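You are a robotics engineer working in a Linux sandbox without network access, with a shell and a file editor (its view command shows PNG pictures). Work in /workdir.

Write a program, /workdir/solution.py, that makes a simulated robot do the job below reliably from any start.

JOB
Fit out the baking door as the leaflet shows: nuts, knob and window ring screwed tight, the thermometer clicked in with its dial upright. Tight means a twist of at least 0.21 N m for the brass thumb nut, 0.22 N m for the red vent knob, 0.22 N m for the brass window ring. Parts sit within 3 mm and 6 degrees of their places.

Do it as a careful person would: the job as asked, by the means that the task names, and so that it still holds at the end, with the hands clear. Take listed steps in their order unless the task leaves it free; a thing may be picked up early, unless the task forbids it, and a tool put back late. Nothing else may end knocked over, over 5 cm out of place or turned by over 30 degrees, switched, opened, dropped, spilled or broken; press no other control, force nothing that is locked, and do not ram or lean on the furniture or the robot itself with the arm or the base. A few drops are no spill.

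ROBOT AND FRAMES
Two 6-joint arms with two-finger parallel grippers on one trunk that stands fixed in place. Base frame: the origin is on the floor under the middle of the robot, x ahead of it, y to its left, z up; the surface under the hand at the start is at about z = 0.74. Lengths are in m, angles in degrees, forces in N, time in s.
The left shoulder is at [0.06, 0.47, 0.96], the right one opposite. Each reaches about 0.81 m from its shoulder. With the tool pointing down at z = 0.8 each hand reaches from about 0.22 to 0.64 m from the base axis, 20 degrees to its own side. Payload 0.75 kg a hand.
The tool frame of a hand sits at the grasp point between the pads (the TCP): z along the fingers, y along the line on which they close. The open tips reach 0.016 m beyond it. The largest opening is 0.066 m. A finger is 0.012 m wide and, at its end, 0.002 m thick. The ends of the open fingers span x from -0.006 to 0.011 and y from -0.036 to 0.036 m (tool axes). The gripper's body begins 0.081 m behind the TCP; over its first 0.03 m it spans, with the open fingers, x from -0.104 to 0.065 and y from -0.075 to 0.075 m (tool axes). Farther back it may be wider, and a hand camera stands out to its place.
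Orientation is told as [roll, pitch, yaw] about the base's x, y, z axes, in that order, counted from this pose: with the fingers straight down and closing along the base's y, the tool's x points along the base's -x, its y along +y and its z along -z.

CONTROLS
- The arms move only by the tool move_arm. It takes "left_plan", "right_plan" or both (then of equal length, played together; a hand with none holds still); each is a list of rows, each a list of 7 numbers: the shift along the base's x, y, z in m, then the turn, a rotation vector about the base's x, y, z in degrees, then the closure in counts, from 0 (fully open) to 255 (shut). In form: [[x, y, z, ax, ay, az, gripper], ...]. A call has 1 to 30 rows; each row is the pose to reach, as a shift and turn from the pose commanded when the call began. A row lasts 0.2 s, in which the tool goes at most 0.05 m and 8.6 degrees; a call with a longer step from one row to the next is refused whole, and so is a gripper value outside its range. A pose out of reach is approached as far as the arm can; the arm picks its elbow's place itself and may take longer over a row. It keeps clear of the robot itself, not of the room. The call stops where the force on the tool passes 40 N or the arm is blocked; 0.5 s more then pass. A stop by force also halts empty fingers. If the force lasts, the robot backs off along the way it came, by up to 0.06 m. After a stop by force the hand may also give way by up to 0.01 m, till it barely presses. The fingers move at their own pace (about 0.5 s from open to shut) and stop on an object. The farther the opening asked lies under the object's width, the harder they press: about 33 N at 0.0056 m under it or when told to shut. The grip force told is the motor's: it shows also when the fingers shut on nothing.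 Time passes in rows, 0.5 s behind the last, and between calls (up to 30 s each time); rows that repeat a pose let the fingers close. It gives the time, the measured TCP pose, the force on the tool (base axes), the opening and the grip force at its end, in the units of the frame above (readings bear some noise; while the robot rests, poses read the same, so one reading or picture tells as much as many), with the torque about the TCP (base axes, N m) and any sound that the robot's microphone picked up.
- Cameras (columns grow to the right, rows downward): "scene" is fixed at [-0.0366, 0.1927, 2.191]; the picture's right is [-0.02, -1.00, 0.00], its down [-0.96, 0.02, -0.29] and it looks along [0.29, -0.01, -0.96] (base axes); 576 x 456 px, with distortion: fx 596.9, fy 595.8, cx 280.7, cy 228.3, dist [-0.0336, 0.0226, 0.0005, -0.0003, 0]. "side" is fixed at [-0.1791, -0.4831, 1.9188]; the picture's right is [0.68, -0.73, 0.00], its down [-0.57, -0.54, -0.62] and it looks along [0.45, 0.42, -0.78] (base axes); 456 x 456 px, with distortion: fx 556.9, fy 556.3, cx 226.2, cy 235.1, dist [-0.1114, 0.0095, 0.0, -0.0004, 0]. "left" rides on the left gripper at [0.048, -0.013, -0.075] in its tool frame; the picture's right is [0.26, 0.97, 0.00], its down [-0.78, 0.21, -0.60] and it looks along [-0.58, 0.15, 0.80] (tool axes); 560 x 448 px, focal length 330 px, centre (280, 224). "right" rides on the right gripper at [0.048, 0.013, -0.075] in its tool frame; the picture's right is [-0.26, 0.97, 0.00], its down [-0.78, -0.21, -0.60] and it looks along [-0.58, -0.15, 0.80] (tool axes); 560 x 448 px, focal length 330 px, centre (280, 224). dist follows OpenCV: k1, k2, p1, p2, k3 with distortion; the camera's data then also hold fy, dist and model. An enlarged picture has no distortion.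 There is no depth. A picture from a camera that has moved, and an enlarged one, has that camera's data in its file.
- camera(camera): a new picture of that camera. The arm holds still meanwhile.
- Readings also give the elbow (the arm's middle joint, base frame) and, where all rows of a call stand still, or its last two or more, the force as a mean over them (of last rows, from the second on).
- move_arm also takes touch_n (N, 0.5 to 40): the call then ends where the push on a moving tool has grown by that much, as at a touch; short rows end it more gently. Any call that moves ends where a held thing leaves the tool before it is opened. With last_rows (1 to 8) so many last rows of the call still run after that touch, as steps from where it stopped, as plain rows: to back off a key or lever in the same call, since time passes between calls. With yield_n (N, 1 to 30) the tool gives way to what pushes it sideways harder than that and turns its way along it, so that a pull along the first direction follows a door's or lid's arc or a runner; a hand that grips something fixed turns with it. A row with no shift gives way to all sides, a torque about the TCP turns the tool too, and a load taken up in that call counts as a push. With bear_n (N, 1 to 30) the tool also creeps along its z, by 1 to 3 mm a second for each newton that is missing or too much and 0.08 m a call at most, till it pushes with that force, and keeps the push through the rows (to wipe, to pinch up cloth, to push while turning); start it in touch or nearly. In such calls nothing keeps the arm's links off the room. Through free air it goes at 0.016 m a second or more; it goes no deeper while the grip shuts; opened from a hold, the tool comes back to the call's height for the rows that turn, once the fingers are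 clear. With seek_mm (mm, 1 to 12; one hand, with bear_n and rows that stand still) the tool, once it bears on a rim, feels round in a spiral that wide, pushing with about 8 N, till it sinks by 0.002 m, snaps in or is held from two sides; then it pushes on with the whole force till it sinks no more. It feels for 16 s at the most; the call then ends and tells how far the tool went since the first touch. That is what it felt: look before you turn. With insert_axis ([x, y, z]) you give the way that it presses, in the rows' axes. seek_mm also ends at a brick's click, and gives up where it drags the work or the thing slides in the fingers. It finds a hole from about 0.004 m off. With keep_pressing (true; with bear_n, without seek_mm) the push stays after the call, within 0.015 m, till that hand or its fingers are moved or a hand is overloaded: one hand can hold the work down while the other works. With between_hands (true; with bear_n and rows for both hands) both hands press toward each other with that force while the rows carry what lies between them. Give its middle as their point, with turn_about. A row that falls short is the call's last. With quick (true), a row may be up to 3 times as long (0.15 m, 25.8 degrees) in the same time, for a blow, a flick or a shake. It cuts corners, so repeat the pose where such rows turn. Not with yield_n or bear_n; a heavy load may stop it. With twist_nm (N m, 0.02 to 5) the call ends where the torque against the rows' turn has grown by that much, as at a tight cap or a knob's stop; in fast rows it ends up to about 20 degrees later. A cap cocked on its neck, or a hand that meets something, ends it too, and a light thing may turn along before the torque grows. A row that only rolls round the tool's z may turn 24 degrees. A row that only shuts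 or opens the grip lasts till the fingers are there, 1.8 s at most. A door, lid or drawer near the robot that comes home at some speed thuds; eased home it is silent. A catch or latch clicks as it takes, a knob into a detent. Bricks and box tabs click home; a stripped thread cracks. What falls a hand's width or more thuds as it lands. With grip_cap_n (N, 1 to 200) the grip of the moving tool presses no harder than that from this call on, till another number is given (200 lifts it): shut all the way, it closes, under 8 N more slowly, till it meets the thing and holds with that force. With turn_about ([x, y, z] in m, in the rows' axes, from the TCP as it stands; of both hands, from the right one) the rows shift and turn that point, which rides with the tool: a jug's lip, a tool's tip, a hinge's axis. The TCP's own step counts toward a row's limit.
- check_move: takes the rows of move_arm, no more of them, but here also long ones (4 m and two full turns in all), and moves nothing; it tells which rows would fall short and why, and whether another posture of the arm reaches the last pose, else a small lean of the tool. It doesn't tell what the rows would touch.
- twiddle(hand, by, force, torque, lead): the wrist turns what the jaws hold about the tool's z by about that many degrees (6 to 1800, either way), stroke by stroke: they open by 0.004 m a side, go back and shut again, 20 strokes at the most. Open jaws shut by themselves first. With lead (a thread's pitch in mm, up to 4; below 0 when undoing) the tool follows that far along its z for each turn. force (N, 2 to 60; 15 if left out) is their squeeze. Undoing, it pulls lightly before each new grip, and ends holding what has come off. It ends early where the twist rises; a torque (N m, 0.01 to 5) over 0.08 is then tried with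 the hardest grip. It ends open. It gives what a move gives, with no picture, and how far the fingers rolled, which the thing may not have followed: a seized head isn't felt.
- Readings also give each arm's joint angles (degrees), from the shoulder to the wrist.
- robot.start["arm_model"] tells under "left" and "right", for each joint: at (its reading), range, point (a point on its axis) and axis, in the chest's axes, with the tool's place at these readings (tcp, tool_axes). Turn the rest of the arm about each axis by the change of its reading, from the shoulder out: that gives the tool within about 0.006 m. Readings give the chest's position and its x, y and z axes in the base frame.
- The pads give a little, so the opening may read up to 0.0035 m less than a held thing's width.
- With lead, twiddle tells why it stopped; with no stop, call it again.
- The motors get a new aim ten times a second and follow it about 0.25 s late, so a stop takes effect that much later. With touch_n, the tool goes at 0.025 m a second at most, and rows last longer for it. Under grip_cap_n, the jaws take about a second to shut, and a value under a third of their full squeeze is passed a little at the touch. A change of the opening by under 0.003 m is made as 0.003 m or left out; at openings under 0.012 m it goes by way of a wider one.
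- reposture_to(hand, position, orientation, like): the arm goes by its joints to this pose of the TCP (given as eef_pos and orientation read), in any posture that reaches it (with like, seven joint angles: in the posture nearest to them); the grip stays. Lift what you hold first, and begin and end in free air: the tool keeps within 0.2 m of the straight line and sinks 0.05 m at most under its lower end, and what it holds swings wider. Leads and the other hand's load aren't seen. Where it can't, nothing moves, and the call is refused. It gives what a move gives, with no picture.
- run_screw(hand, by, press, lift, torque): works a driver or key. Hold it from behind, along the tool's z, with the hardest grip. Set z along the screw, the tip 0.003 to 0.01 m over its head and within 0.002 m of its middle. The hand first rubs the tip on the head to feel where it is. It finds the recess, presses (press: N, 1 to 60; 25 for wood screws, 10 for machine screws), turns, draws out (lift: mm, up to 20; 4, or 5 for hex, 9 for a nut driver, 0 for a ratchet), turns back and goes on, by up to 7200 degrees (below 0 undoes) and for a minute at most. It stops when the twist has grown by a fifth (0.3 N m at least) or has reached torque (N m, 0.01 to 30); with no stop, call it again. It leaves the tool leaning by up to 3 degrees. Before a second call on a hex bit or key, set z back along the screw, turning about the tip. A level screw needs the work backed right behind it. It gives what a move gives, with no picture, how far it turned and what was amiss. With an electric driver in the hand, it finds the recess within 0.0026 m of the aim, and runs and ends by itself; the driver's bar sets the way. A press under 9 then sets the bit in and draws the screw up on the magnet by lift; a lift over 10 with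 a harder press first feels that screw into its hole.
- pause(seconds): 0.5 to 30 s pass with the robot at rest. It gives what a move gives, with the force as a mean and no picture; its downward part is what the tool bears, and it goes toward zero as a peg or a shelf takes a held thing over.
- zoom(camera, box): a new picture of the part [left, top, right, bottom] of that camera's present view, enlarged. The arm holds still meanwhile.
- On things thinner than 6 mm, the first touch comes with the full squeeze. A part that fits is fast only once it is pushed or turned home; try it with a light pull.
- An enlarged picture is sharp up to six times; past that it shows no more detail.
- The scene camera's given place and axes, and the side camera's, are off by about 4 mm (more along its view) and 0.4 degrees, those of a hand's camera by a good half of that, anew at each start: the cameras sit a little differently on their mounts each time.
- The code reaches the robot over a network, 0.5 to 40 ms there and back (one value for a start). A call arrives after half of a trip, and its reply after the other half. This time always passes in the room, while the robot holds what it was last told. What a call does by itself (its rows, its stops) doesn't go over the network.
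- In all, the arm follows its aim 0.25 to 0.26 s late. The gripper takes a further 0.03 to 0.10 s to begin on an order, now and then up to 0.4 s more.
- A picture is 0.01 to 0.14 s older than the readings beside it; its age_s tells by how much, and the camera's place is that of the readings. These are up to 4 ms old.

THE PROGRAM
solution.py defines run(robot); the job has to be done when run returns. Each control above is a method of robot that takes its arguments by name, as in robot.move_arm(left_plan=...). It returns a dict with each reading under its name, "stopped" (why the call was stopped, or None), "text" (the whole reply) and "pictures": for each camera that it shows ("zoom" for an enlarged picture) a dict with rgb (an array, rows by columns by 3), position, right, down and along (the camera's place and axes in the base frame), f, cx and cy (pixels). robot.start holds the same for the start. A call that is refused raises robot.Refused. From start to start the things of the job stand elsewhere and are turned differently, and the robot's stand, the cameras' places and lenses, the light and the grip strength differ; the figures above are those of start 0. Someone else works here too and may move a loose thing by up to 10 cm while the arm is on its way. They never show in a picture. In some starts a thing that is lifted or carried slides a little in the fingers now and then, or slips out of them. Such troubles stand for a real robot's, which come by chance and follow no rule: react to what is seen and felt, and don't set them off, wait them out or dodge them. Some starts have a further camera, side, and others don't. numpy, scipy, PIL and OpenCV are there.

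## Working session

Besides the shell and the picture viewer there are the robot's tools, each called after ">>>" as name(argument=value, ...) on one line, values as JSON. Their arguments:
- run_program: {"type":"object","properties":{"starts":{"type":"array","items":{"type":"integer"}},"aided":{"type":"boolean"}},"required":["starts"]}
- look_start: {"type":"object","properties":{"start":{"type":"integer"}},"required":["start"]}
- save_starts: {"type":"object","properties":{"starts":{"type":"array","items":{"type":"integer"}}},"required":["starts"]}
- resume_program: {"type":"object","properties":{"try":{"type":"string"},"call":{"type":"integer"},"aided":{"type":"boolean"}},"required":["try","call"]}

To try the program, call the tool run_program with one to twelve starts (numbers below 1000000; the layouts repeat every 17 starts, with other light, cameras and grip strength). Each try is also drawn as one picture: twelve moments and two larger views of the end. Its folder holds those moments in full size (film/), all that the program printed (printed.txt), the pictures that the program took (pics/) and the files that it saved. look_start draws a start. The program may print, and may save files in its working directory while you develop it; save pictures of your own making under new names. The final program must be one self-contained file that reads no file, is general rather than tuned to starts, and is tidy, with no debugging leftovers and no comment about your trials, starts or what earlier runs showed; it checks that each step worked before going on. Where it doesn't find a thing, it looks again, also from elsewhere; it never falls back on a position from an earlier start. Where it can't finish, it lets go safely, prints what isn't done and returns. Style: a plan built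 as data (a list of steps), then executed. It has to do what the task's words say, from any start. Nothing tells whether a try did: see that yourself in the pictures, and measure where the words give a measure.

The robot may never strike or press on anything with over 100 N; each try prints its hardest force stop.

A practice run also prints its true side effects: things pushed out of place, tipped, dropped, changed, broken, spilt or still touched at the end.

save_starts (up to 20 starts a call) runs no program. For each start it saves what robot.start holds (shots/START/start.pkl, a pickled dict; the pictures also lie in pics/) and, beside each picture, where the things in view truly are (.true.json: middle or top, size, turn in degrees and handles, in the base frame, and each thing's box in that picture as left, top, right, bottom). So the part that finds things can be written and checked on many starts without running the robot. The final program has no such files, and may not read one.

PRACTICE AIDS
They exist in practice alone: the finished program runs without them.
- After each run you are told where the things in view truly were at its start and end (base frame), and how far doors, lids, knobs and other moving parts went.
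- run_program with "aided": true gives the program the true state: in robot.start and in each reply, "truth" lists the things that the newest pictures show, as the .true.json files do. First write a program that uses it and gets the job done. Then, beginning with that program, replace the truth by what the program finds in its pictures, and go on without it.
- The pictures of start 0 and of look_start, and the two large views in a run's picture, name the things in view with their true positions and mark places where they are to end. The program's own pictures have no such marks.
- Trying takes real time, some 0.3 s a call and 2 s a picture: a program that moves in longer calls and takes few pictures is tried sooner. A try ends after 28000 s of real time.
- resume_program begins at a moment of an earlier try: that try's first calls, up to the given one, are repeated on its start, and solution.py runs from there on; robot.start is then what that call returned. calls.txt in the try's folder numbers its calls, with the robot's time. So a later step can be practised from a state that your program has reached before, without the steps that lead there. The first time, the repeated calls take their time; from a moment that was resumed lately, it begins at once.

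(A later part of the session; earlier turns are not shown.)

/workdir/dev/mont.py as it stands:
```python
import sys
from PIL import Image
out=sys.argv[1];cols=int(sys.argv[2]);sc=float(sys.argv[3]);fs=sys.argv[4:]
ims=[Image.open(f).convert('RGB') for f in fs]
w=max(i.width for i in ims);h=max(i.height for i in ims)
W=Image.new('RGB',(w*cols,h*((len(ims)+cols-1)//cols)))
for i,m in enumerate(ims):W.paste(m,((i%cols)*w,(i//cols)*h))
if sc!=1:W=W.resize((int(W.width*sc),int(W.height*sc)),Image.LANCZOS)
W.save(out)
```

```bash
cd /workdir && ls -la . src dev runs && cat src/00_head.py && cat src/20_view.py
```

```text
.:
total 44
drwxr-xr-x  8 agent agent 4096 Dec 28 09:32 .
drwxr-xr-x 22 root  root  4096 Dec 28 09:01 ..
drwxr-xr-x  2 agent agent 4096 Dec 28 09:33 dev
drwxr-xr-x  2 agent agent 4096 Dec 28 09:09 pics
drwxr-xr-x 11 agent agent 4096 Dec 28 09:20 runs
drwxr-xr-x 19 agent agent 4096 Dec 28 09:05 shots
-rw-r--r--  1 agent agent 5325 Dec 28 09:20 solution.py
drwxr-xr-x  2 agent agent 4096 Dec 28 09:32 src
drwxr-xr-x  3 agent agent 4096 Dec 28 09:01 start0

dev:
total 94748
drwxr-xr-x 2 agent agent     4096 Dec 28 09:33 .
drwxr-xr-x 8 agent agent     4096 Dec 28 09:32 ..
-rw-r--r-- 1 agent agent      716 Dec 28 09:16 a1.py
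-rw-r--r-- 1 agent agent     7721 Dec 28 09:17 a2.out
-rw-r--r-- 1 agent agent     2603 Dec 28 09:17 a2.py
-rw-r--r-- 1 agent agent     2456 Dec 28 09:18 a3.py
-rw-r--r-- 1 agent agent      569 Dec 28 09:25 a4.py
-rw-r--r-- 1 agent agent     1554 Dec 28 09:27 a5.py
-rw-r--r-- 1 agent agent     1662 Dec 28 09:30 a6.py
-rw-r--r-- 1 agent agent      765 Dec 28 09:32 a7.py
-rw-r--r-- 1 agent agent     3230 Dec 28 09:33 a8.py
-rw-r--r-- 1 agent agent     2546 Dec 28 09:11 base0.py
-rw-r--r-- 1 agent agent      413 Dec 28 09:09 mont.py
-rw-r--r-- 1 agent agent 96963809 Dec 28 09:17 pnp.pkl

runs:
total 44
drwxr-xr-x 11 agent agent 4096 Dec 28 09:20 .
drwxr-xr-x  8 agent agent 4096 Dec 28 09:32 ..
drwxr-xr-x  4 agent agent 4096 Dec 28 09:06 002_start0
drwxr-xr-x  4 agent agent 4096 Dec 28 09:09 003_start11
drwxr-xr-x  4 agent agent 4096 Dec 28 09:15 004_start0
drwxr-xr-x  4 agent agent 4096 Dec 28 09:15 004_start12
drwxr-xr-x  4 agent agent 4096 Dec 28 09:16 004_start2
drwxr-xr-x  4 agent agent 4096 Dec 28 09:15 004_start7
drwxr-xr-x  4 agent agent 4096 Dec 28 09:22 005_start1
drwxr-xr-x  4 agent agent 4096 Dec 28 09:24 005_start2
drwxr-xr-x  4 agent agent 4096 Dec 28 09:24 005_start5

src:
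total 24
drwxr-xr-x 2 agent agent 4096 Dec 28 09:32 .
drwxr-xr-x 8 agent agent 4096 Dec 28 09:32 ..
-rw-r--r-- 1 agent agent 3317 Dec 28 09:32 00_head.py
-rw-r--r-- 1 agent agent 8295 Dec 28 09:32 20_view.py
"""Fit out the baking door as its leaflet shows.

Places are kept in the base frame as it is pinned to the door: the fixed camera finds the door and
the loose parts, each arm is then calibrated against the door through its hand camera, and every
grasp and every fit is aimed and checked by matching the parts' outlines to that camera's pictures.
Lengths are in metres, angles in degrees.
"""
import cv2
import numpy as np
from scipy.optimize import linear_sum_assignment
from scipy.spatial.transform import Rotation

MM = 0.001
UP = np.array([0.0, 0.0, 1.0])


class Trouble(Exception):
    """A step did not come out as it should; it may be tried again."""


# ---------------------------------------------------------------------------------- geometry

def rot_x(angle):
    c, s = np.cos(np.radians(angle)), np.sin(np.radians(angle))
    return np.array([[1, 0, 0], [0, c, -s], [0, s, c]])


def rot_y(angle):
    c, s = np.cos(np.radians(angle)), np.sin(np.radians(angle))
    return np.array([[c, 0, s], [0, 1, 0], [-s, 0, c]])


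def rot_z(angle):
    c, s = np.cos(np.radians(angle)), np.sin(np.radians(angle))
    return np.array([[c, -s, 0], [s, c, 0], [0, 0, 1]])


def rot_vec(vector):
    return cv2.Rodrigues(np.radians(np.asarray(vector, float)))[0]


def turn_of(matrix):
    return Rotation.from_matrix(matrix).as_rotvec(degrees=True)


def norm(vector):
    return float(np.linalg.norm(vector))


def unit(vector):
    return np.asarray(vector, float) / norm(vector)


def wrap(angle, period=360):
    return (angle + period / 2) % period - period / 2


def heading(vector):
    return float(np.degrees(np.arctan2(vector[1], vector[0])))


def angle_between(a, b):
    return float(np.degrees(np.arccos(np.clip(unit(a) @ unit(b), -1, 1))))


class Pose:
    """A place p and axes R (as columns)."""

    def __init__(self, p=(0, 0, 0), R=None):
        self.p = np.array(p, float)
        self.R = np.eye(3) if R is None else np.array(R, float)

    def __matmul__(self, other):
        return Pose(self.p + self.R @ other.p, self.R @ other.R)

    def inverse(self):
        return Pose(-self.R.T @ self.p, self.R.T)

    def apply(self, points):
        return np.asarray(points, float) @ self.R.T + self.p

    def local(self, points):
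        return (np.asarray(points, float) - self.p) @ self.R

    def shifted(self, shift):
        return Pose(self.p + shift, self.R)

    def raised(self, height):
        return Pose(self.p + height * UP, self.R)

    def nudged(self, x):
        """Shifted by x[:3] (mm) and turned about its own place by x[3:6], in the outer axes."""
        return Pose(self.p + MM * np.asarray(x[:3]), rot_vec(x[3:6]) @ self.R)

    def turned_about(self, point, turn):
        return Pose(point + turn @ (self.p - point), turn @ self.R)

    def offset_from(self, other):
        """The x for which other.nudged(x) is this pose."""
        return np.r_[(self.p - other.p) / MM, turn_of(self.R @ other.R.T)]

    @property
    def yaw(self):
        return heading(self.R[:, 0])

    @property
    def tilt(self):
        return angle_between(self.R[:, 2], UP)


FINGERS_DOWN = np.diag([-1.0, 1.0, -1.0])


def tool_axes(yaw, lean=0):
    """The hand faces yaw; with lean its fingers point forward as well as down."""
    return rot_z(yaw) @ rot_y(-lean) @ FINGERS_DOWN


# ---------------------------------------------------------------------------------- pictures

class View:
    """A picture as a pinhole camera sees it, with that camera's pose."""

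    def __init__(self, picture, pose=None):
        rgb = np.ascontiguousarray(picture["rgb"])
        self.f = float(picture["f"])
        self.centre = np.array([picture["cx"], picture["cy"]], float)
        if picture.get("dist") is not None:
            cx, cy = self.centre
            lens = np.array([[self.f, 0, cx], [0, picture.get("fy", self.f), cy], [0, 0, 1]])
            plain = np.array([[self.f, 0, cx], [0, self.f, cy], [0, 0, 1]])
            rgb = cv2.undistort(rgb, lens, np.array(picture["dist"], float), None, plain)
        self.centre -= 0.5
        self.rgb = rgb
        self.smooth = cv2.GaussianBlur(rgb.astype(np.float32), (0, 0), 0.7)
        self.size = np.array(rgb.shape[1::-1])
        axes = np.column_stack([picture["right"], picture["down"], picture["along"]])
        self.told = Pose(picture["position"], Rotation.from_matrix(axes).as_matrix())
        self.pose = pose or self.told
        self.free = np.ones(rgb.shape[:2], np.uint8)

    def pixels(self, local):
        return self.centre + self.f * local[..., :2] / np.maximum(local[..., 2:], 1e-3)

    def project(self, points):
        return self.pixels(self.pose.local(points))

    def ray(self, pixel):
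        return self.pose.R @ unit(np.r_[(np.asarray(pixel) - self.centre) / self.f, 1])

    def on_level(self, pixel, height):
        ray = self.ray(pixel)
        return self.pose.p + ray * (height - self.pose.p[2]) / ray[2]

    def cover(self, points, margin=0):
        """Mark what lies behind the convex body with these corners as hidden."""
        hull = cv2.convexHull(np.clip(self.project(points), -9000, 9000).astype(np.int32))
        cv2.fillConvexPoly(self.free, hull, 0)
        if margin:
            cv2.polylines(self.free, [hull], True, 0, 2 * int(margin))

    def shows(self, pixels, border=3):
        inside = ((pixels >= border) & (pixels < self.size - 1 - border)).all(-1)
        at = np.clip(np.round(pixels), 0, self.size - 1).astype(int)
        return inside & (self.free[at[..., 1], at[..., 0]] > 0)

    def colours(self, pixels):
        grid = np.asarray(pixels, np.float32).reshape(-1, pixels.shape[-2], 2)
        found = cv2.remap(self.smooth, grid, None, cv2.INTER_LINEAR, borderMode=cv2.BORDER_REPLICATE)
        return found.reshape(*pixels.shape[:-1], 3)

    def edges(self, pixels, normals, reach, signs):
        """How far along each normal the likeliest edge lies, and its contrast.

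        A sign of 1 asks for an edge that is brighter against the normal, -1 for the opposite.
        """
        step = 0.5 if reach <= 8 else 1.0
        lag = int(round(1 / step))
        along = np.arange(-reach - 2, reach + 2.01, step)
        line = pixels[:, None] + along[:, None] * normals[:, None]
        side = 1.5 * np.c_[-normals[:, 1], normals[:, 0]][:, None]
        profile = (self.colours(line - side) + self.colours(line) + self.colours(line + side)) / 3
        change = profile[:, :-2 * lag] - profile[:, 2 * lag:]
        along = along[lag:-lag]
        contrast = np.linalg.norm(change, axis=2)
        contrast[change.sum(2) * signs[:, None] < 0] = 0
        inner = contrast[:, 1:-1]
        peak = (inner >= contrast[:, :-2]) & (inner > contrast[:, 2:]) & self.shows(line[:, lag + 1:-lag - 1], 1)
        merit = peak * np.sqrt(inner) * np.exp(-0.5 * (along[1:-1] / (0.8 * reach)) ** 2)
        best = merit.argmax(1) + 1
        rows = np.arange(len(pixels))
        a, b, c = (contrast[rows, best + k] for k in (-1, 0, 1))
        offset = along[best] + step * np.clip(0.5 * (a - c) / np.minimum(a - 2 * b + c, -1e-6), -0.5, 0.5)
        return offset, np.where(merit.max(1) > 0, b, 0)


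class Outline:
    """Points on a thing's visible edges: place, direction, brighter side and weight.

    Seen in a picture, sign 1 means brighter on the left of the direction.
    """

    def __init__(self, rows=None):
        self.rows = np.zeros((0, 8)) if rows is None else rows

    @classmethod
    def of(cls, points, tangents, sign=0, weight=1.0):
        points = np.atleast_2d(points)
        ones = np.ones(len(points))
        return cls(np.c_[points, np.broadcast_to(tangents, points.shape), sign * ones, weight * ones])

    @classmethod
    def circle(cls, centre, radius, count, sign=0, weight=1.0):
        """A level circle; seen from above, sign 1 means brighter inside."""
        angles = np.arange(count) * 2 * np.pi / count
        c, s = np.cos(angles), np.sin(angles)
        return cls.of(np.asarray(centre) + radius * np.c_[c, s, 0 * c], np.c_[-s, c, 0 * c], sign, weight)

    @classmethod
    def line(cls, a, b, count, sign=0, weight=1.0):
        a, b = np.asarray(a, float), np.asarray(b, float)
        return cls.of(a + (b - a) * ((np.arange(count) + 0.5) / count)[:, None], unit(b - a), sign, weight)

    @classmethod
    def sides(cls, eye, centre, radius, low, high, count, sign=0, weight=1.0):
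        """The two silhouette lines of an upright cylinder; sign 1 means a brighter cylinder."""
        toward = np.asarray(eye[:2]) - centre[:2]
        if norm(toward) < 1.2 * radius:
            return cls()
        spread = np.degrees(np.arccos(radius / norm(toward)))
        left, right = (np.r_[centre[:2], 0] + radius * rot_z(heading(toward) + s * spread)[:, 0] for s in (-1, 1))
        return (cls.line(right + low * UP, right + high * UP, count, sign, weight)
                + cls.line(left + high * UP, left + low * UP, count, sign, weight))

    def __add__(self, other):
        return Outline(np.vstack([self.rows, other.rows]))

    def __len__(self):
        return len(self.rows)

    def only(self, mask):
        return Outline(self.rows[mask])

    @property
    def points(self):
        return self.rows[:, :3]


class Match:
    """An outline fitted to a picture.

    place(x) gives the pose of the outline's frame as the camera sees it; sigma is how far each
    x may plausibly stray from 0.
    """

    def __init__(self, view, outline, place, sigma, reaches, start=None, faint=7.0):
        self.view, self.place = view, place
        sigma = np.asarray(sigma, float)
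        self.x = np.zeros(len(sigma)) if start is None else np.array(start, float)
        self.information = np.zeros((len(sigma), len(sigma)))
        self.count, self.share, self.scatter = 0, 0.0, 9.0
        for reach in reaches:
            rows = outline.rows[view.shows(self.pixels(outline.points, self.x))]
            if len(rows) < 6:
                return
            points = rows[:, :3]
            pixels = self.pixels(points, self.x)
            ahead = self.pixels(points + 1e-4 * rows[:, 3:6], self.x) - pixels
            normals = np.c_[-ahead[:, 1], ahead[:, 0]] / (np.linalg.norm(ahead, axis=1, keepdims=True) + 1e-12)
            offset, contrast = view.edges(pixels, normals, reach, rows[:, 6])
            seen = (pixels * normals).sum(1) + offset
            trust = rows[:, 7] * np.clip(contrast / (3 * faint), 0, 1) * (contrast > faint)
            slopes = np.column_stack([
                ((self.pixels(points, self.x + 0.01 * e) - pixels) * normals).sum(1) / 0.01
                for e in np.eye(len(sigma))])
            for scale in np.maximum(reach * np.array([1.0, 0.5, 0.3, 0.2]), 0.5):
                miss = seen - (self.pixels(points, self.x) * normals).sum(1)
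                weight = trust / (1 + (miss / scale) ** 2) ** 2
                self.information = slopes.T @ (weight[:, None] * slopes)
                self.x += np.linalg.solve(self.information + np.diag(sigma ** -2.0),
                                          slopes.T @ (weight * miss) - self.x / sigma ** 2)
            miss = np.abs(seen - (self.pixels(points, self.x) * normals).sum(1))
            self.good = (trust > 0) & (miss < max(1.2, 0.3 * reach))
            self.rows, self.miss = rows, miss
            self.count = int(self.good.sum())
            self.share = float(rows[self.good, 7].sum() / rows[:, 7].sum())
            self.scatter = float(np.sqrt(np.mean(miss[self.good] ** 2))) if self.count else 9.0

    def pixels(self, points, x):
        return self.view.pixels(self.place(x).apply(points))
```

```bash
cd /workdir && cat dev/base0.py && cat dev/a2.py && cat dev/a3.py
```

```text
import numpy as np, pickle, time
from scipy.spatial.transform import Rotation as Rot
np.set_printoptions(precision=4,suppress=True,linewidth=200)
R0=np.diag([-1.,1,-1])
SH={'left':np.array([.06,.47,.96]),'right':np.array([.06,-.47,.96])}
def ori2R(o): return Rot.from_euler('xyz',o,degrees=True).as_matrix()@R0
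def Rz(a): return Rot.from_euler('z',a,degrees=True).as_matrix()
def Ry(a): return Rot.from_euler('y',a,degrees=True).as_matrix()
def Rx(a): return Rot.from_euler('x',a,degrees=True).as_matrix()
def tool(yaw,lean=0,roll=0): return Rz(yaw)@Ry(-lean)@Rx(roll)@R0
def q6(h,q):
    s=-1 if h=='left' else 1
    return np.array([s*q[0],q[1],q[3],s*q[4],q[5],s*q[6]])
def fk(h,q):
    R=Rz(q[0])@Ry(q[1]);e=SH[h]+R@[.06,0,.3];R=R@Ry(q[2]);w=e+R@[0,0,.3]
    R=R@Rz(q[3])@Ry(q[4])@Rz(q[5]);return w+R@[0,0,.1997],R
def wd(h,p,R): return np.linalg.norm(p-R@[0,0,.1997]-SH[h])
def az(h,p): return np.degrees(np.arctan2(p[1]-SH[h][1],p[0]-SH[h][0]))
LOG=[]
class Arm:
    def __init__(s,robot,h):
        s.robot=robot;s.h=h;s.r=robot.start
        s.p=np.array(s.r[h+'_eef_pos']);s.R=ori2R(s.r[h+'_orientation']);s.g=0
    def go(s,p,R=None,g=None,hold=1,step=0.045,quiet=False,**kw):
        p=np.array(p,float);R=s.R if R is None else R
        if wd(s.h,p,R)>0.598: print('SKIP',p,wd(s.h,p,R));return None
        if g is not None:s.g=g
        d=p-s.p;w=Rot.from_matrix(R@s.R.T).as_rotvec(degrees=True)
        n=int(max(1,np.ceil(np.linalg.norm(d)/step),np.ceil(np.linalg.norm(w)/8.4)))
        rows=[[*map(float,d*k/n),*map(float,w*k/n),s.g] for k in list(range(1,n+1))+[n]*hold]
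        r=s.robot.move_arm(**{s.h+'_plan':rows},**kw)
        s.r=r;s.p=p;s.R=R
        e=Rot.from_matrix(ori2R(r[s.h+'_orientation'])@R.T).as_rotvec(degrees=True)
        if not quiet:print(s.h,'go',p,'err',np.round((r[s.h+'_eef_pos']-p)*1e3,1),e.round(1),r[s.h+'_ft_force'],r[s.h+'_joint angles'],r['stopped'],r[s.h+'_grip_width'],r['text'].split('time:')[0])
        return r
    def pic(s,tag,box=None,cam=None):
        cam=cam or s.h
        r=s.robot.camera(camera=cam) if box is None else s.robot.zoom(camera=cam,box=[float(b) for b in box])
        p=r['pictures'][cam if box is None else 'zoom']
        LOG.append(dict(tag=tag,h=s.h,cam=cam,pic=p,r={k:v for k,v in s.r.items() if k not in('pictures','truth')},cmd=(s.p.copy(),s.R.copy()),truth=r.get('truth')))
        return p
def proj(pic,P):
    d=np.array(P)-pic['position'];z=d@pic['along']
    return np.stack([pic['cx']+pic['f']*(d@pic['right'])/z,pic['cy']+pic['f']*(d@pic['down'])/z],-1)
import sys;sys.path.insert(0,'dev')
from base0 import *
import cv2,glob,json
from scipy.optimize import least_squares
RIV=[(-146,s*171) for s in(1,-1)]+[(-146,s*90) for s in(1,-1)]+[(-70,s*171) for s in(1,-1)]+[(5+141*np.sin(a),171*np.cos(a)) for a in np.radians(np.arange(0,181,18))]
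RIV=np.c_[np.array(RIV)/1000,np.full(len(RIV),.771)]
def blobs(rgb):
    g=rgb.min(2).astype(np.float32)
    bg=cv2.morphologyEx(cv2.GaussianBlur(g,(0,0),1),cv2.MORPH_OPEN,np.ones((21,21)))
    m=((g>bg*1.5+20)).astype(np.uint8)
    n,l,st,ce=cv2.connectedComponentsWithStats(m);out=[]
    gr=(rgb[...,1].astype(int)-rgb[...,0])>8
    for i in range(1,n):
        x,y,w,h,a=st[i]
        if 6<a<330 and max(w,h)<2*min(w,h) and x>3 and y>3 and x+w<557 and y+h<445:
            s=(slice(y-3,y+h+3),slice(x-3,x+w+3))
            if gr[s].mean()<.15 and m[s].sum()<a*1.15:out.append(ce[i])
    return np.array(out)
def prj(C,R,f,P):
    d=(P-C)@R;return np.array([280,224])+f*d[:,:2]/d[:,2:],d[:,2]
res={}
for run in sorted(glob.glob('runs/004*')):
    LOG=pickle.load(open(run+'/log.pkl','rb'))
    D=np.array([t for t in json.load(open('shots/%d/pics/000_scene.true.json'%(int(run.split('start')[1])%17)))['things'] if t['name']=='baking door'][0]['centre']);D[2]=0
    P=RIV+D;res[run]=[]
    for e in LOG:
        if e['tag']!='door':continue
        p=e['pic'];B=blobs(p['rgb']);C=p['position'];R=np.c_[p['right'],p['down'],p['along']];R=Rot.from_matrix(R).as_matrix()
        best=(-1,)
        for wx in np.arange(-9,9.1,1):
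          for wy in np.arange(-9,9.1,1):
            for wz in np.arange(-6,6.1,2):
                R2=R@Rot.from_rotvec([wx,wy,wz],degrees=True).as_matrix()
                u,z=prj(C,R2,p['f'],P);d=np.linalg.norm(u[:,None]-B[None],axis=2).min(1)
                sc=np.exp(-d**2/2/49).sum()
                if sc>best[0]:best=(sc,R2)
        R2=best[1];C2=C.copy()
        for tol in(12,6,3,2.5):
            u,z=prj(C2,R2,p['f'],P);d=np.linalg.norm(u[:,None]-B[None],axis=2);j=d.argmin(1);ok=d.min(1)<tol
            if ok.sum()<4:break
            f=lambda x:(prj(C2+x[:3],R2@Rot.from_rotvec(x[3:]).as_matrix(),p['f'],P[ok])[0]-B[j[ok]]).ravel()
            s=least_squares(f,np.zeros(6),loss='soft_l1');C2=C2+s.x[:3];R2=R2@Rot.from_rotvec(s.x[3:]).as_matrix()
        print(run[-7:],e['h'],ok.sum(),len(B),np.sqrt((s.fun**2).mean()).round(2),((C2-C)*1e3).round(1),Rot.from_matrix(R2@R.T).as_rotvec(degrees=True).round(2))
        res[run].append(dict(e=e,C=C2,R=R2,n=ok.sum(),rms=np.sqrt((s.fun**2).mean()),idx=np.where(ok)[0],uv=B[j[ok]],D=D))
pickle.dump(res,open('dev/pnp.pkl','wb'))
import sys;sys.path.insert(0,'dev')
from base0 import *
from scipy.optimize import least_squares
res=pickle.load(open('dev/pnp.pkl','rb'))
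def ik(h,p,R,q0):
    def f(q):
        a,b=fk(h,q);return np.r_[a-p,.2*Rot.from_matrix(b@R.T).as_rotvec()]
    return least_squares(f,q0).x
def grav(q):
    a=np.radians
    s2=np.sin(a(q[1]+11.3));s3=np.sin(a(q[1]+q[2]))
    R=Ry(q[1]+q[2]);R4=R@Rz(q[3]);R5=R4@Ry(q[4]);R6=R5@Rz(q[5])
    c=R6@[-.01,0,.08];tw=np.cross(c,[0,0,-1])/.08
    t5=tw@R4[:,1];t4=tw@R[:,2];t6=tw@R6[:,2]
    t3=s3*.3*1.5+tw[1]*.08;t2=s2*.3*2.5+t3
    return np.array([t2,t3,t4,t5,t6])
for run,V in res.items():
  for h in('left','right'):
    W=[v for v in V if v['e']['h']==h and v['n']>=8 and v['rms']<.3]
    if len(W)<8:continue
    for v in W:
        r=v['e']['r'];p=np.array(r[h+'_eef_pos']);R=ori2R(r[h+'_orientation']);q=q6(h,r[h+'_joint angles'])
        v['q']=q;pc=v['e']['pic'];v['g']=grav(q)
        a,b=fk(h,q);v['dfk']=(a-p)*1e3
        v['t']=R.T@(pc['position']-p);v['Rc']=R.T@np.c_[pc['right'],pc['down'],pc['along']]
        v['dq']=q-ik(h,*v['e']['cmd'],q)
    t=np.mean([v['t'] for v in W],0);Rc=Rot.from_matrix([v['Rc'] for v in W]).mean().as_matrix()
    print(run,h,len(W),'fk',np.abs([v['dfk'] for v in W]).max(0).round(1),'t',t,np.std([v['t'] for v in W],0))
    for mode in('','b','bg','bgr','bgl','bgrld'):
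        def f(x):
            o=[]
            for v in W:
                q=v['q']+x[:6]
                if 'g' in mode:q[1:]+=x[12:17]*v['g']
                if 'd' in mode:q+=x[17:23]*v['dq']
                p,R=fk(h,q);p=p-v['dfk']*1e-3
                if 'l' in mode:
                    A=Rz(q[0])@Ry(q[1]);p=p+A@[0,0,x[28]*1e-3]+A@Ry(q[2])@[0,0,x[29]*1e-3]
                if 'r' in mode:
                    B=Rot.from_rotvec([x[26],x[27],0],degrees=True).as_matrix();p=SH[h]+B@(p-SH[h]);R=B@R
                if 'b' in mode:p=p+x[23:26]*1e-3
                o+=[(p+R@(t+x[6:9]*1e-3)-v['C'])*1e3/.4,Rot.from_matrix(R@Rot.from_rotvec(x[9:12],degrees=True).as_matrix()@Rc@v['R'].T).as_rotvec(degrees=True)/.1]
            return np.r_[np.concatenate(o),x[:6]/3,x[6:9]/3,x[9:12]/.25,x[12:23]/1,x[23:26]/5,x[26:28]/.5,x[28:]/3]
        s=least_squares(f,np.zeros(30));e=s.fun[:6*len(W)].reshape(-1,6)*[.4,.4,.4,.1,.1,.1]
        print('  %6s'%mode,np.sqrt((e**2).mean(0)).round(2),s.x[:6].round(1),s.x[6:12].round(1),s.x[23:].round(1),s.x[12:17].round(1),s.x[17:23].round(1) if 'd' in mode else '')
```

```bash
cd /workdir && ls runs/005_start2/pics | head -80; cat dev/a8.py; cat dev/a5.py; cat solution.py | sed -n 50,140p; cat shots/0/pics/000_scene.true.json | head -60
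```

```text
000_left.json
000_left.png
000_right.json
000_right.png
000_scene.json
000_scene.png
000_side.json
000_side.png
007_left.json
007_left.png
008_zoom.json
008_zoom.png
013_left.json
013_left.png
014_zoom.json
014_zoom.png
019_left.json
019_left.png
020_zoom.json
020_zoom.png
024_left.json
024_left.png
025_zoom.json
025_zoom.png
030_left.json
030_left.png
031_zoom.json
031_zoom.png
036_left.json
036_left.png
037_zoom.json
037_zoom.png
041_left.json
041_left.png
042_zoom.json
042_zoom.png
047_left.json
047_left.png
048_zoom.json
048_zoom.png
055_right.json
055_right.png
056_zoom.json
056_zoom.png
061_right.json
061_right.png
062_zoom.json
062_zoom.png
067_right.json
067_right.png
068_zoom.json
068_zoom.png
072_right.json
072_right.png
073_zoom.json
073_zoom.png
078_right.json
078_right.png
079_zoom.json
079_zoom.png
084_right.json
084_right.png
085_zoom.json
085_zoom.png
089_right.json
089_right.png
090_zoom.json
090_zoom.png
095_right.json
095_right.png
096_zoom.json
096_zoom.png
102_right.json
102_right.png
103_zoom.json
103_zoom.png
107_right.json
107_right.png
108_zoom.json
108_zoom.png
import pickle,glob
for f in('00_head','20_view'):exec(open(f'src/{f}.py').read())
np.set_printoptions(precision=3,suppress=True,linewidth=200)
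from scipy.optimize import least_squares
LOG=pickle.load(open('runs/005_start1/log.pkl','rb'))
def tp(r,h):return Pose(r[h+'_eef_pos'],Rotation.from_euler('xyz',r[h+'_orientation'],degrees=True).as_matrix()@FINGERS_DOWN)
D=[]
M={'left':[],'right':[]}
for s in range(17):
    st=pickle.load(open(f'shots/{s}/start.pkl','rb'))
    for h in M:
        v=View(st['pictures'][h]);M[h].append(tp(st,h).inverse()@v.told);D.append((2*s+(h=='right'),h,v,st[h+'_grip_width']))
for h in M:
    print(h,np.std([m.p for m in M[h]],0)*1e3,[D[i][2].f for i in range(0,34,6)])
    M[h]=Pose(np.mean([m.p for m in M[h]],0),Rotation.from_matrix([m.R for m in M[h]]).mean().as_matrix());print(M[h].p*1e3,M[h].R.T)
for e in LOG:
    if e['tag']=='fing' and e['r'][e['h']+'_grip_width']>.02:D.append((2+(e['h']=='right'),e['h'],View(e['pic']),e['r'][e['h']+'_grip_width']))
def verts(g):
    a=np.array([g[0],g[1],g[2]]);b=np.array([g[3],g[1],g[4]]);c=np.array([g[5],g[6],g[4]])
    return [(a,np.array([g[7],g[8],-30])),(b,a),(np.array([g[9],g[10],-15]),c)]
def model(g,w):
    P=[];T=[]
    for s in(-1,1):
        for (a,b),n in zip(verts(g),(14,5,14)):
            a=(a*1e-3+[0,w/2,0])*[1,s,1];b=(b*1e-3+[0,w/2,0])*[1,s,1]
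            k=np.linspace(.15,.85,n)[:,None];P.append(a+(b-a)*k);T.append(np.tile(unit(b-a),(n,1)))
    return np.vstack(P),np.vstack(T)
# manual init
obs=[(.0659,-1,(263,183),(260,234),(0,198),(25,672)),(.0659,1,(592,265),(569,302),(840,404),(645,672)),(.033,-1,(351,204),(346,247),(77,256),(185,672)),(.033,1,(516,247),(497,288),(812,418),(541,672))]
v=D[0][2]
def f0(x):
    g=x[:11];o=[];cam=M['left'].nudged(np.r_[x[11:14],0,0,0])
    for w,s,fr,bk,ou,inn in obs:
        pr=lambda p:v.pixels(cam.local((p*1e-3+[0,w/2,0])*[1,s,1]))
        (a,a2),(b,_),(c2,c)=verts(g)
        o+=list(pr(b)-np.array(fr)/1.5)+list(pr(a)-np.array(bk)/1.5)
        for p,q,u in((a,a2,inn),(c,c2,ou)):
            d=unit(pr(q)-pr(p));e=np.array(u)/1.5-pr(p);o.append(d[0]*e[1]-d[1]*e[0])
    return np.r_[o,(g-g0)*[.1,3,.5,.1,.5,.1,1,.02,.02,.02,.02],x[11:]*.3]
g0=np.array([-6,0,16,6,16,6,2,-10,0,15,12.])
s=least_squares(f0,np.r_[g0,0,0,0]);print(s.x,np.abs(s.fun[:24]).max());g=s.x[:11]
X=np.zeros((34,3))
for reach in(14,8,4,3):
    meas=[]
    for i,h,v,w in D:
        P,T=model(g,w);cam=M[h].nudged(np.r_[X[i],0,0,0]);u=v.pixels(cam.local(P));t=v.pixels(cam.local(P+T*1e-4))-u;n=np.c_[-t[:,1],t[:,0]];n/=np.linalg.norm(n,axis=1)[:,None]
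        off,c=v.edges(u,n,reach,np.zeros(len(u)));meas.append((n,(u*n).sum(1)+off,(c>10)&v.shows(u)))
    def f(x):
        g=x[:11];X=x[11:].reshape(-1,3);o=[];cache={}
        for (i,h,v,w),(n,m,ok) in zip(D,meas):
            if w not in cache:cache[w]=model(g,w)[0]
            P=cache[w];o.append(((v.pixels((P-M[h].p-X[i]*1e-3)@M[h].R)*n).sum(1)-m)[ok])
        return np.r_[np.concatenate(o),X.ravel()*.1,(g[5]-g[3])*3,X.mean(0)*20]
    s=least_squares(f,np.r_[g,X.ravel()],loss='cauchy',f_scale=reach/5,max_nfev=12);g=s.x[:11];X=s.x[11:].reshape(-1,3)
    print(reach,g,np.median(np.abs(s.fun[:-106])),X.std(0))
print(X[[0,1,4,5,14,15,24,25]])
import sys;sys.path.insert(0,'dev')
from base0 import *
import glob
from scipy.optimize import least_squares
def ik(h,p,R,q0):
    def f(q):
        a,b=fk(h,q);return np.r_[a-p,.2*Rot.from_matrix(b@R.T).as_rotvec()]
    return least_squares(f,q0).x
for run in sorted(glob.glob('runs/004*')):
  LOG=pickle.load(open(run+'/log.pkl','rb'));st=pickle.load(open('shots/%s/start.pkl'%run.split('start')[1],'rb'))
  for h in('left','right'):
    E=[e for e in LOG if e['tag']=='door' and e['h']==h]
    fix=ori2R(st[h+'_orientation']).T@R0
    Q=[];S=[]
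    for a,e in zip(E,E[1:]):
        r=e['r'];q=q6(h,r[h+'_joint angles']);qm=ik(h,np.array(r[h+'_eef_pos']),ori2R(r[h+'_orientation']),q);Q.append(qm)
        p,R=e['cmd'];p0,R1=a['cmd'];Rb=Rot.from_rotvec(-.05*Rot.from_matrix(R@R1.T).as_rotvec()).as_matrix()@R
        S.append(ik(h,p,R,q)-ik(h,p+.05*(p0-p),Rb,q))
    Q=np.array(Q);S=np.array(S);sg=np.tanh(S/.1)
    l2=.306*np.sin(np.radians(Q[:,1]+11.3));l3=.3*np.sin(np.radians(Q[:,1]+Q[:,2]));ld=(l2*1.4+l3)
    def f(x):
        D=np.array([q-ik(h,e['cmd'][0]+x[:3]*1e-3,e['cmd'][1]@fix,q) for q,e in zip(Q,E[1:])])
        b=np.tile(x[3:9],(len(Q),1));b[:,1]+=x[9]*(ld-.4);m=np.zeros_like(b);m[:,1]=x[10];m[:,2]=x[11];m[:,4]=x[12]
        return np.r_[(D+sg*b-m).ravel(),x[:3]*.02]
    s=least_squares(f,np.zeros(13),loss='soft_l1',f_scale=.2,max_nfev=8,diff_step=1e-3,x_scale=1.)
    print(run[-7:],h,s.x[:3].round(1),'band',s.x[3:9].round(2),s.x[9].round(2),'mid',s.x[10:].round(2),'rms',np.sqrt((s.fun[:-3].reshape(-1,6)**2).mean(0)).round(2))
    T={}
    for t in robot.start['truth']:T.setdefault(t['name'],[]).append(t)
    D=np.array(T['baking door'][0]['centre'])
    bx=T['wooden handle bar'][0]['centre'][0]
    park={'left':[0.3,0.62,1.02],'right':[0.3,-0.62,1.02]}
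    if abs(bx-.484)<.002:   # layout 5: hysteresis
        H=[]
        for p0 in ([.38,.165,.90],[.40,.03,.90]):
            p0=np.array(p0);Rr=tool(az('left',p0))
            L.go(p0+[0,0,.05],Rr);L.go(p0,Rr)
            a=np.radians(az('left',p0))
            for ax in ([0,0,-1],[np.cos(a),np.sin(a),0],[-np.sin(a),np.cos(a),0]):
                for k in [1,2,3,4,5,6,5,4,3,2,1,0,-1,-2,-3,-4,-3,-2,-1,0]:
                    r=L.go(p0+np.array(ax)*k*.002,hold=0);H.append((L.p.copy(),L.R.copy(),{k:v for k,v in r.items() if k!='truth'}))
            for k in range(3):
                r=robot.pause(seconds=2);H.append((L.p.copy(),L.R.copy(),{k:v for k,v in r.items() if k!='truth'}));print(r['left_eef_pos'])
        pickle.dump(H,open('hyst.pkl','wb'))
    elif abs(bx-.293)<.002: # layout 1: fingers, gripper
        for A in (L,R):
            s=1 if A.h=='left' else -1
            A.go([.5,.33*s,.95],tool(0)) 
            for g in (0,64,128,170,210,255,0):
                A.go(A.p,g=g,hold=3);A.pic('fing')
        # look at left gripper with right camera
        R.go([.3,-.25,1.1],tool(50,45))
        for y in (0,-90,45):
            L.go([.42,.1,1.02],tool(y));R.pic('grip')
        L.go([.42,.1,1.02],tool(-45),g=128);R.pic('grip')
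        for c in('side','scene'):
            pic=robot.start['pictures'][c];u=proj(pic,[.42,.1,1.1]);w=pic['f']*.17
            L.pic('grip',cam=c,box=[u[0]-w,u[1]-w,u[0]+w,u[1]+w])
    else:
        R.go(park['right'],tool(0));L.go(park['left'],tool(0))
        for A,names in ((L,['long ceramic spacer','brass thumb nut','oven thermometer','wooden handle bar']),(R,['steel vent disc','short brass collar','round sight glass','stepped ceramic bush','red vent knob','brass window ring'])):
            for n in names:
                c=np.array(T[n][0]['centre']);y=az(A.h,c)
                for lean in (0,30):
                    Rr=tool(y,lean);al=Rr@[-.58,0,.8];p=c-al*(.075 if lean==0 else .14)
                    A.go([A.p[0],A.p[1],max(A.p[2],.86)])
                    if A.go(p+[0,0,.03],Rr) is None:continue
                    A.go(p,Rr)
                    pic=A.pic(n);u=proj(pic,c);w=120 if ('disc' in n or 'therm' in n or 'bar' in n) else 80
                    A.pic(n+'z',box=[u[0]-w,u[1]-w*.8,u[0]+w,u[1]+w*.8])
            A.go([A.p[0],A.p[1],.95]);A.go(park[A.h],tool(0))
    pickle.dump(LOG,open('log.pkl','wb'))
{"time_s": 0.0, "things": [{"name": "long ceramic spacer", "centre": [0.608, 0.334, 0.758], "size": [0.024, 0.024, 0.036], "yaw": 108.0, "tilt": 0, "foot_top_z": [0.74, 0.776], "box": [213, 148, 224, 162]}, {"name": "long ceramic spacer", "centre": [0.339, 0.422, 0.758], "size": [0.024, 0.024, 0.036], "yaw": -89.0, "tilt": 0, "foot_top_z": [0.74, 0.776], "box": [176, 249, 188, 261]}, {"name": "wooden handle bar", "centre": [0.468, 0.562, 0.751], "size": [0.21, 0.03, 0.022], "yaw": -90.0, "tilt": 0, "foot_top_z": [0.74, 0.762], "box": [86, 201, 171, 215]}, {"name": "steel vent disc", "centre": [0.297, -0.085, 0.749], "size": [0.088, 0.088, 0.018], "yaw": -71.0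, "tilt": 0, "foot_top_z": [0.74, 0.758], "box": [369, 253, 404, 288]}, {"name": "short brass collar", "centre": [0.409, -0.129, 0.748], "size": [0.019, 0.019, 0.016], "yaw": -66.0, "tilt": 0, "foot_top_z": [0.74, 0.756], "box": [396, 222, 406, 231]}, {"name": "round sight glass", "centre": [0.608, 0.2, 0.746], "size": [0.038, 0.038, 0.013], "yaw": 107.0, "tilt": 0, "foot_top_z": [0.74, 0.753], "box": [263, 149, 278, 164]}, {"name": "stepped ceramic bush", "centre": [0.367, -0.202, 0.754], "size": [0.028, 0.028, 0.028], "yaw": -124.0, "tilt": 0, "foot_top_z": [0.74, 0.768], "box": [426, 234, 439, 247]}, {"name": "brass thumb nut", "centre": [0.274, 0.436, 0.748], "size": [0.03, 0.03, 0.016], "yaw": 132.0, "tilt": 0, "foot_top_z": [0.74, 0.756], "box": [169, 277, 180, 288]}, {"name": "brass thumb nut", "centre": [0.563, 0.534, 0.748], "size": [0.03, 0.03, 0.016], "yaw": 62.0, "tilt": 0, "foot_top_z": [0.74, 0.756], "box": [136, 168, 148, 179]}, {"name": "red vent knob", "centre": [0.586, -0.221, 0.75], "size": [0.036, 0.036, 0.021], "yaw": 122.0, "tilt": 0, "foot_top_z": [0.74, 0.761], "box": [424, 154, 439, 169]}, {"name": "brass window ring", "centre": [0.438, -0.053, 0.752], "size": [0.056, 0.056, 0.024], "yaw": 103.0, "tilt": 0, "foot_top_z": [0.74, 0.763], "box": [360, 204, 383, 227]}, {"name": "oven thermometer", "centre": [0.332, 0.56, 0.756], "size": [0.054, 0.054, 0.065], "yaw": 158.0, "tilt": 64, "foot_top_z": [0.712, 0.799], "box": [118, 242, 143, 268]}, {"name": "baking door", "centre": [0.395, 0.19, 0.791], "size": [0.37, 0.32, 0.102], "yaw": -90.0, "tilt": 0, "foot_top_z": [0.74, 0.842], "box": [200, 171, 353, 298]}]}
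```

View /workdir/start0/pics/000_scene.png

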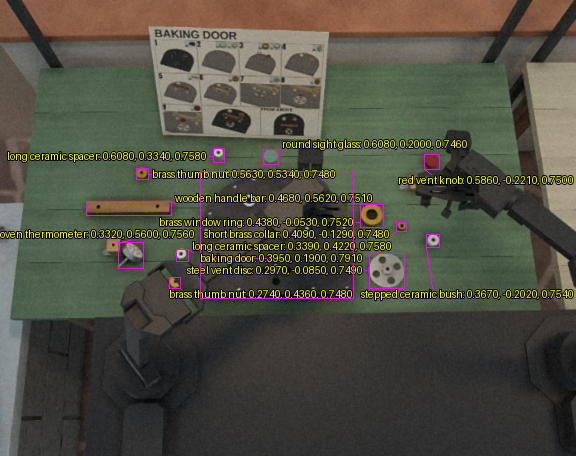

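View /workdir/runs/003_start11/pics/020_zoom.png

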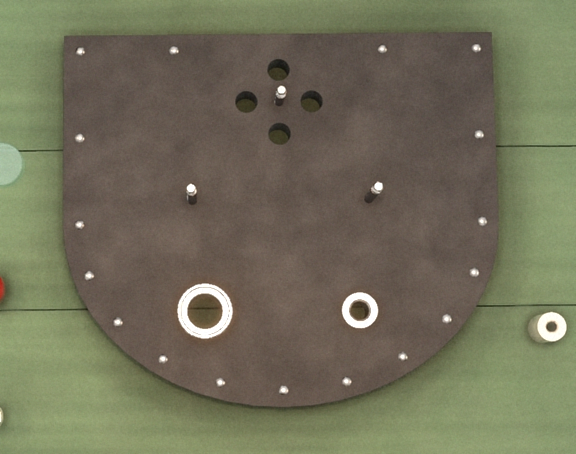

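```bash
cd /workdir && python3 dev/mont.py /tmp/m1.png 4 0.7 runs/005_start2/pics/{008,014,020,025,031,037,042,048}_zoom.png && python3 dev/mont.py /tmp/m2.png 4 0.7 runs/005_start2/pics/{056,062,068,073,079,085,090,096,103,108}_zoom.png; ls runs/002_start0/pics runs/003_start11/pics | grep png
```

```text
000_left.png
000_right.png
000_scene.png
000_side.png
001_zoom.png
002_zoom.png
003_zoom.png
004_zoom.png
005_zoom.png
006_zoom.png
000_left.png
000_right.png
000_scene.png
000_side.png
003_left.png
005_left.png
008_left.png
010_left.png
012_left.png
017_left.png
019_scene.png
020_zoom.png
021_zoom.png
```

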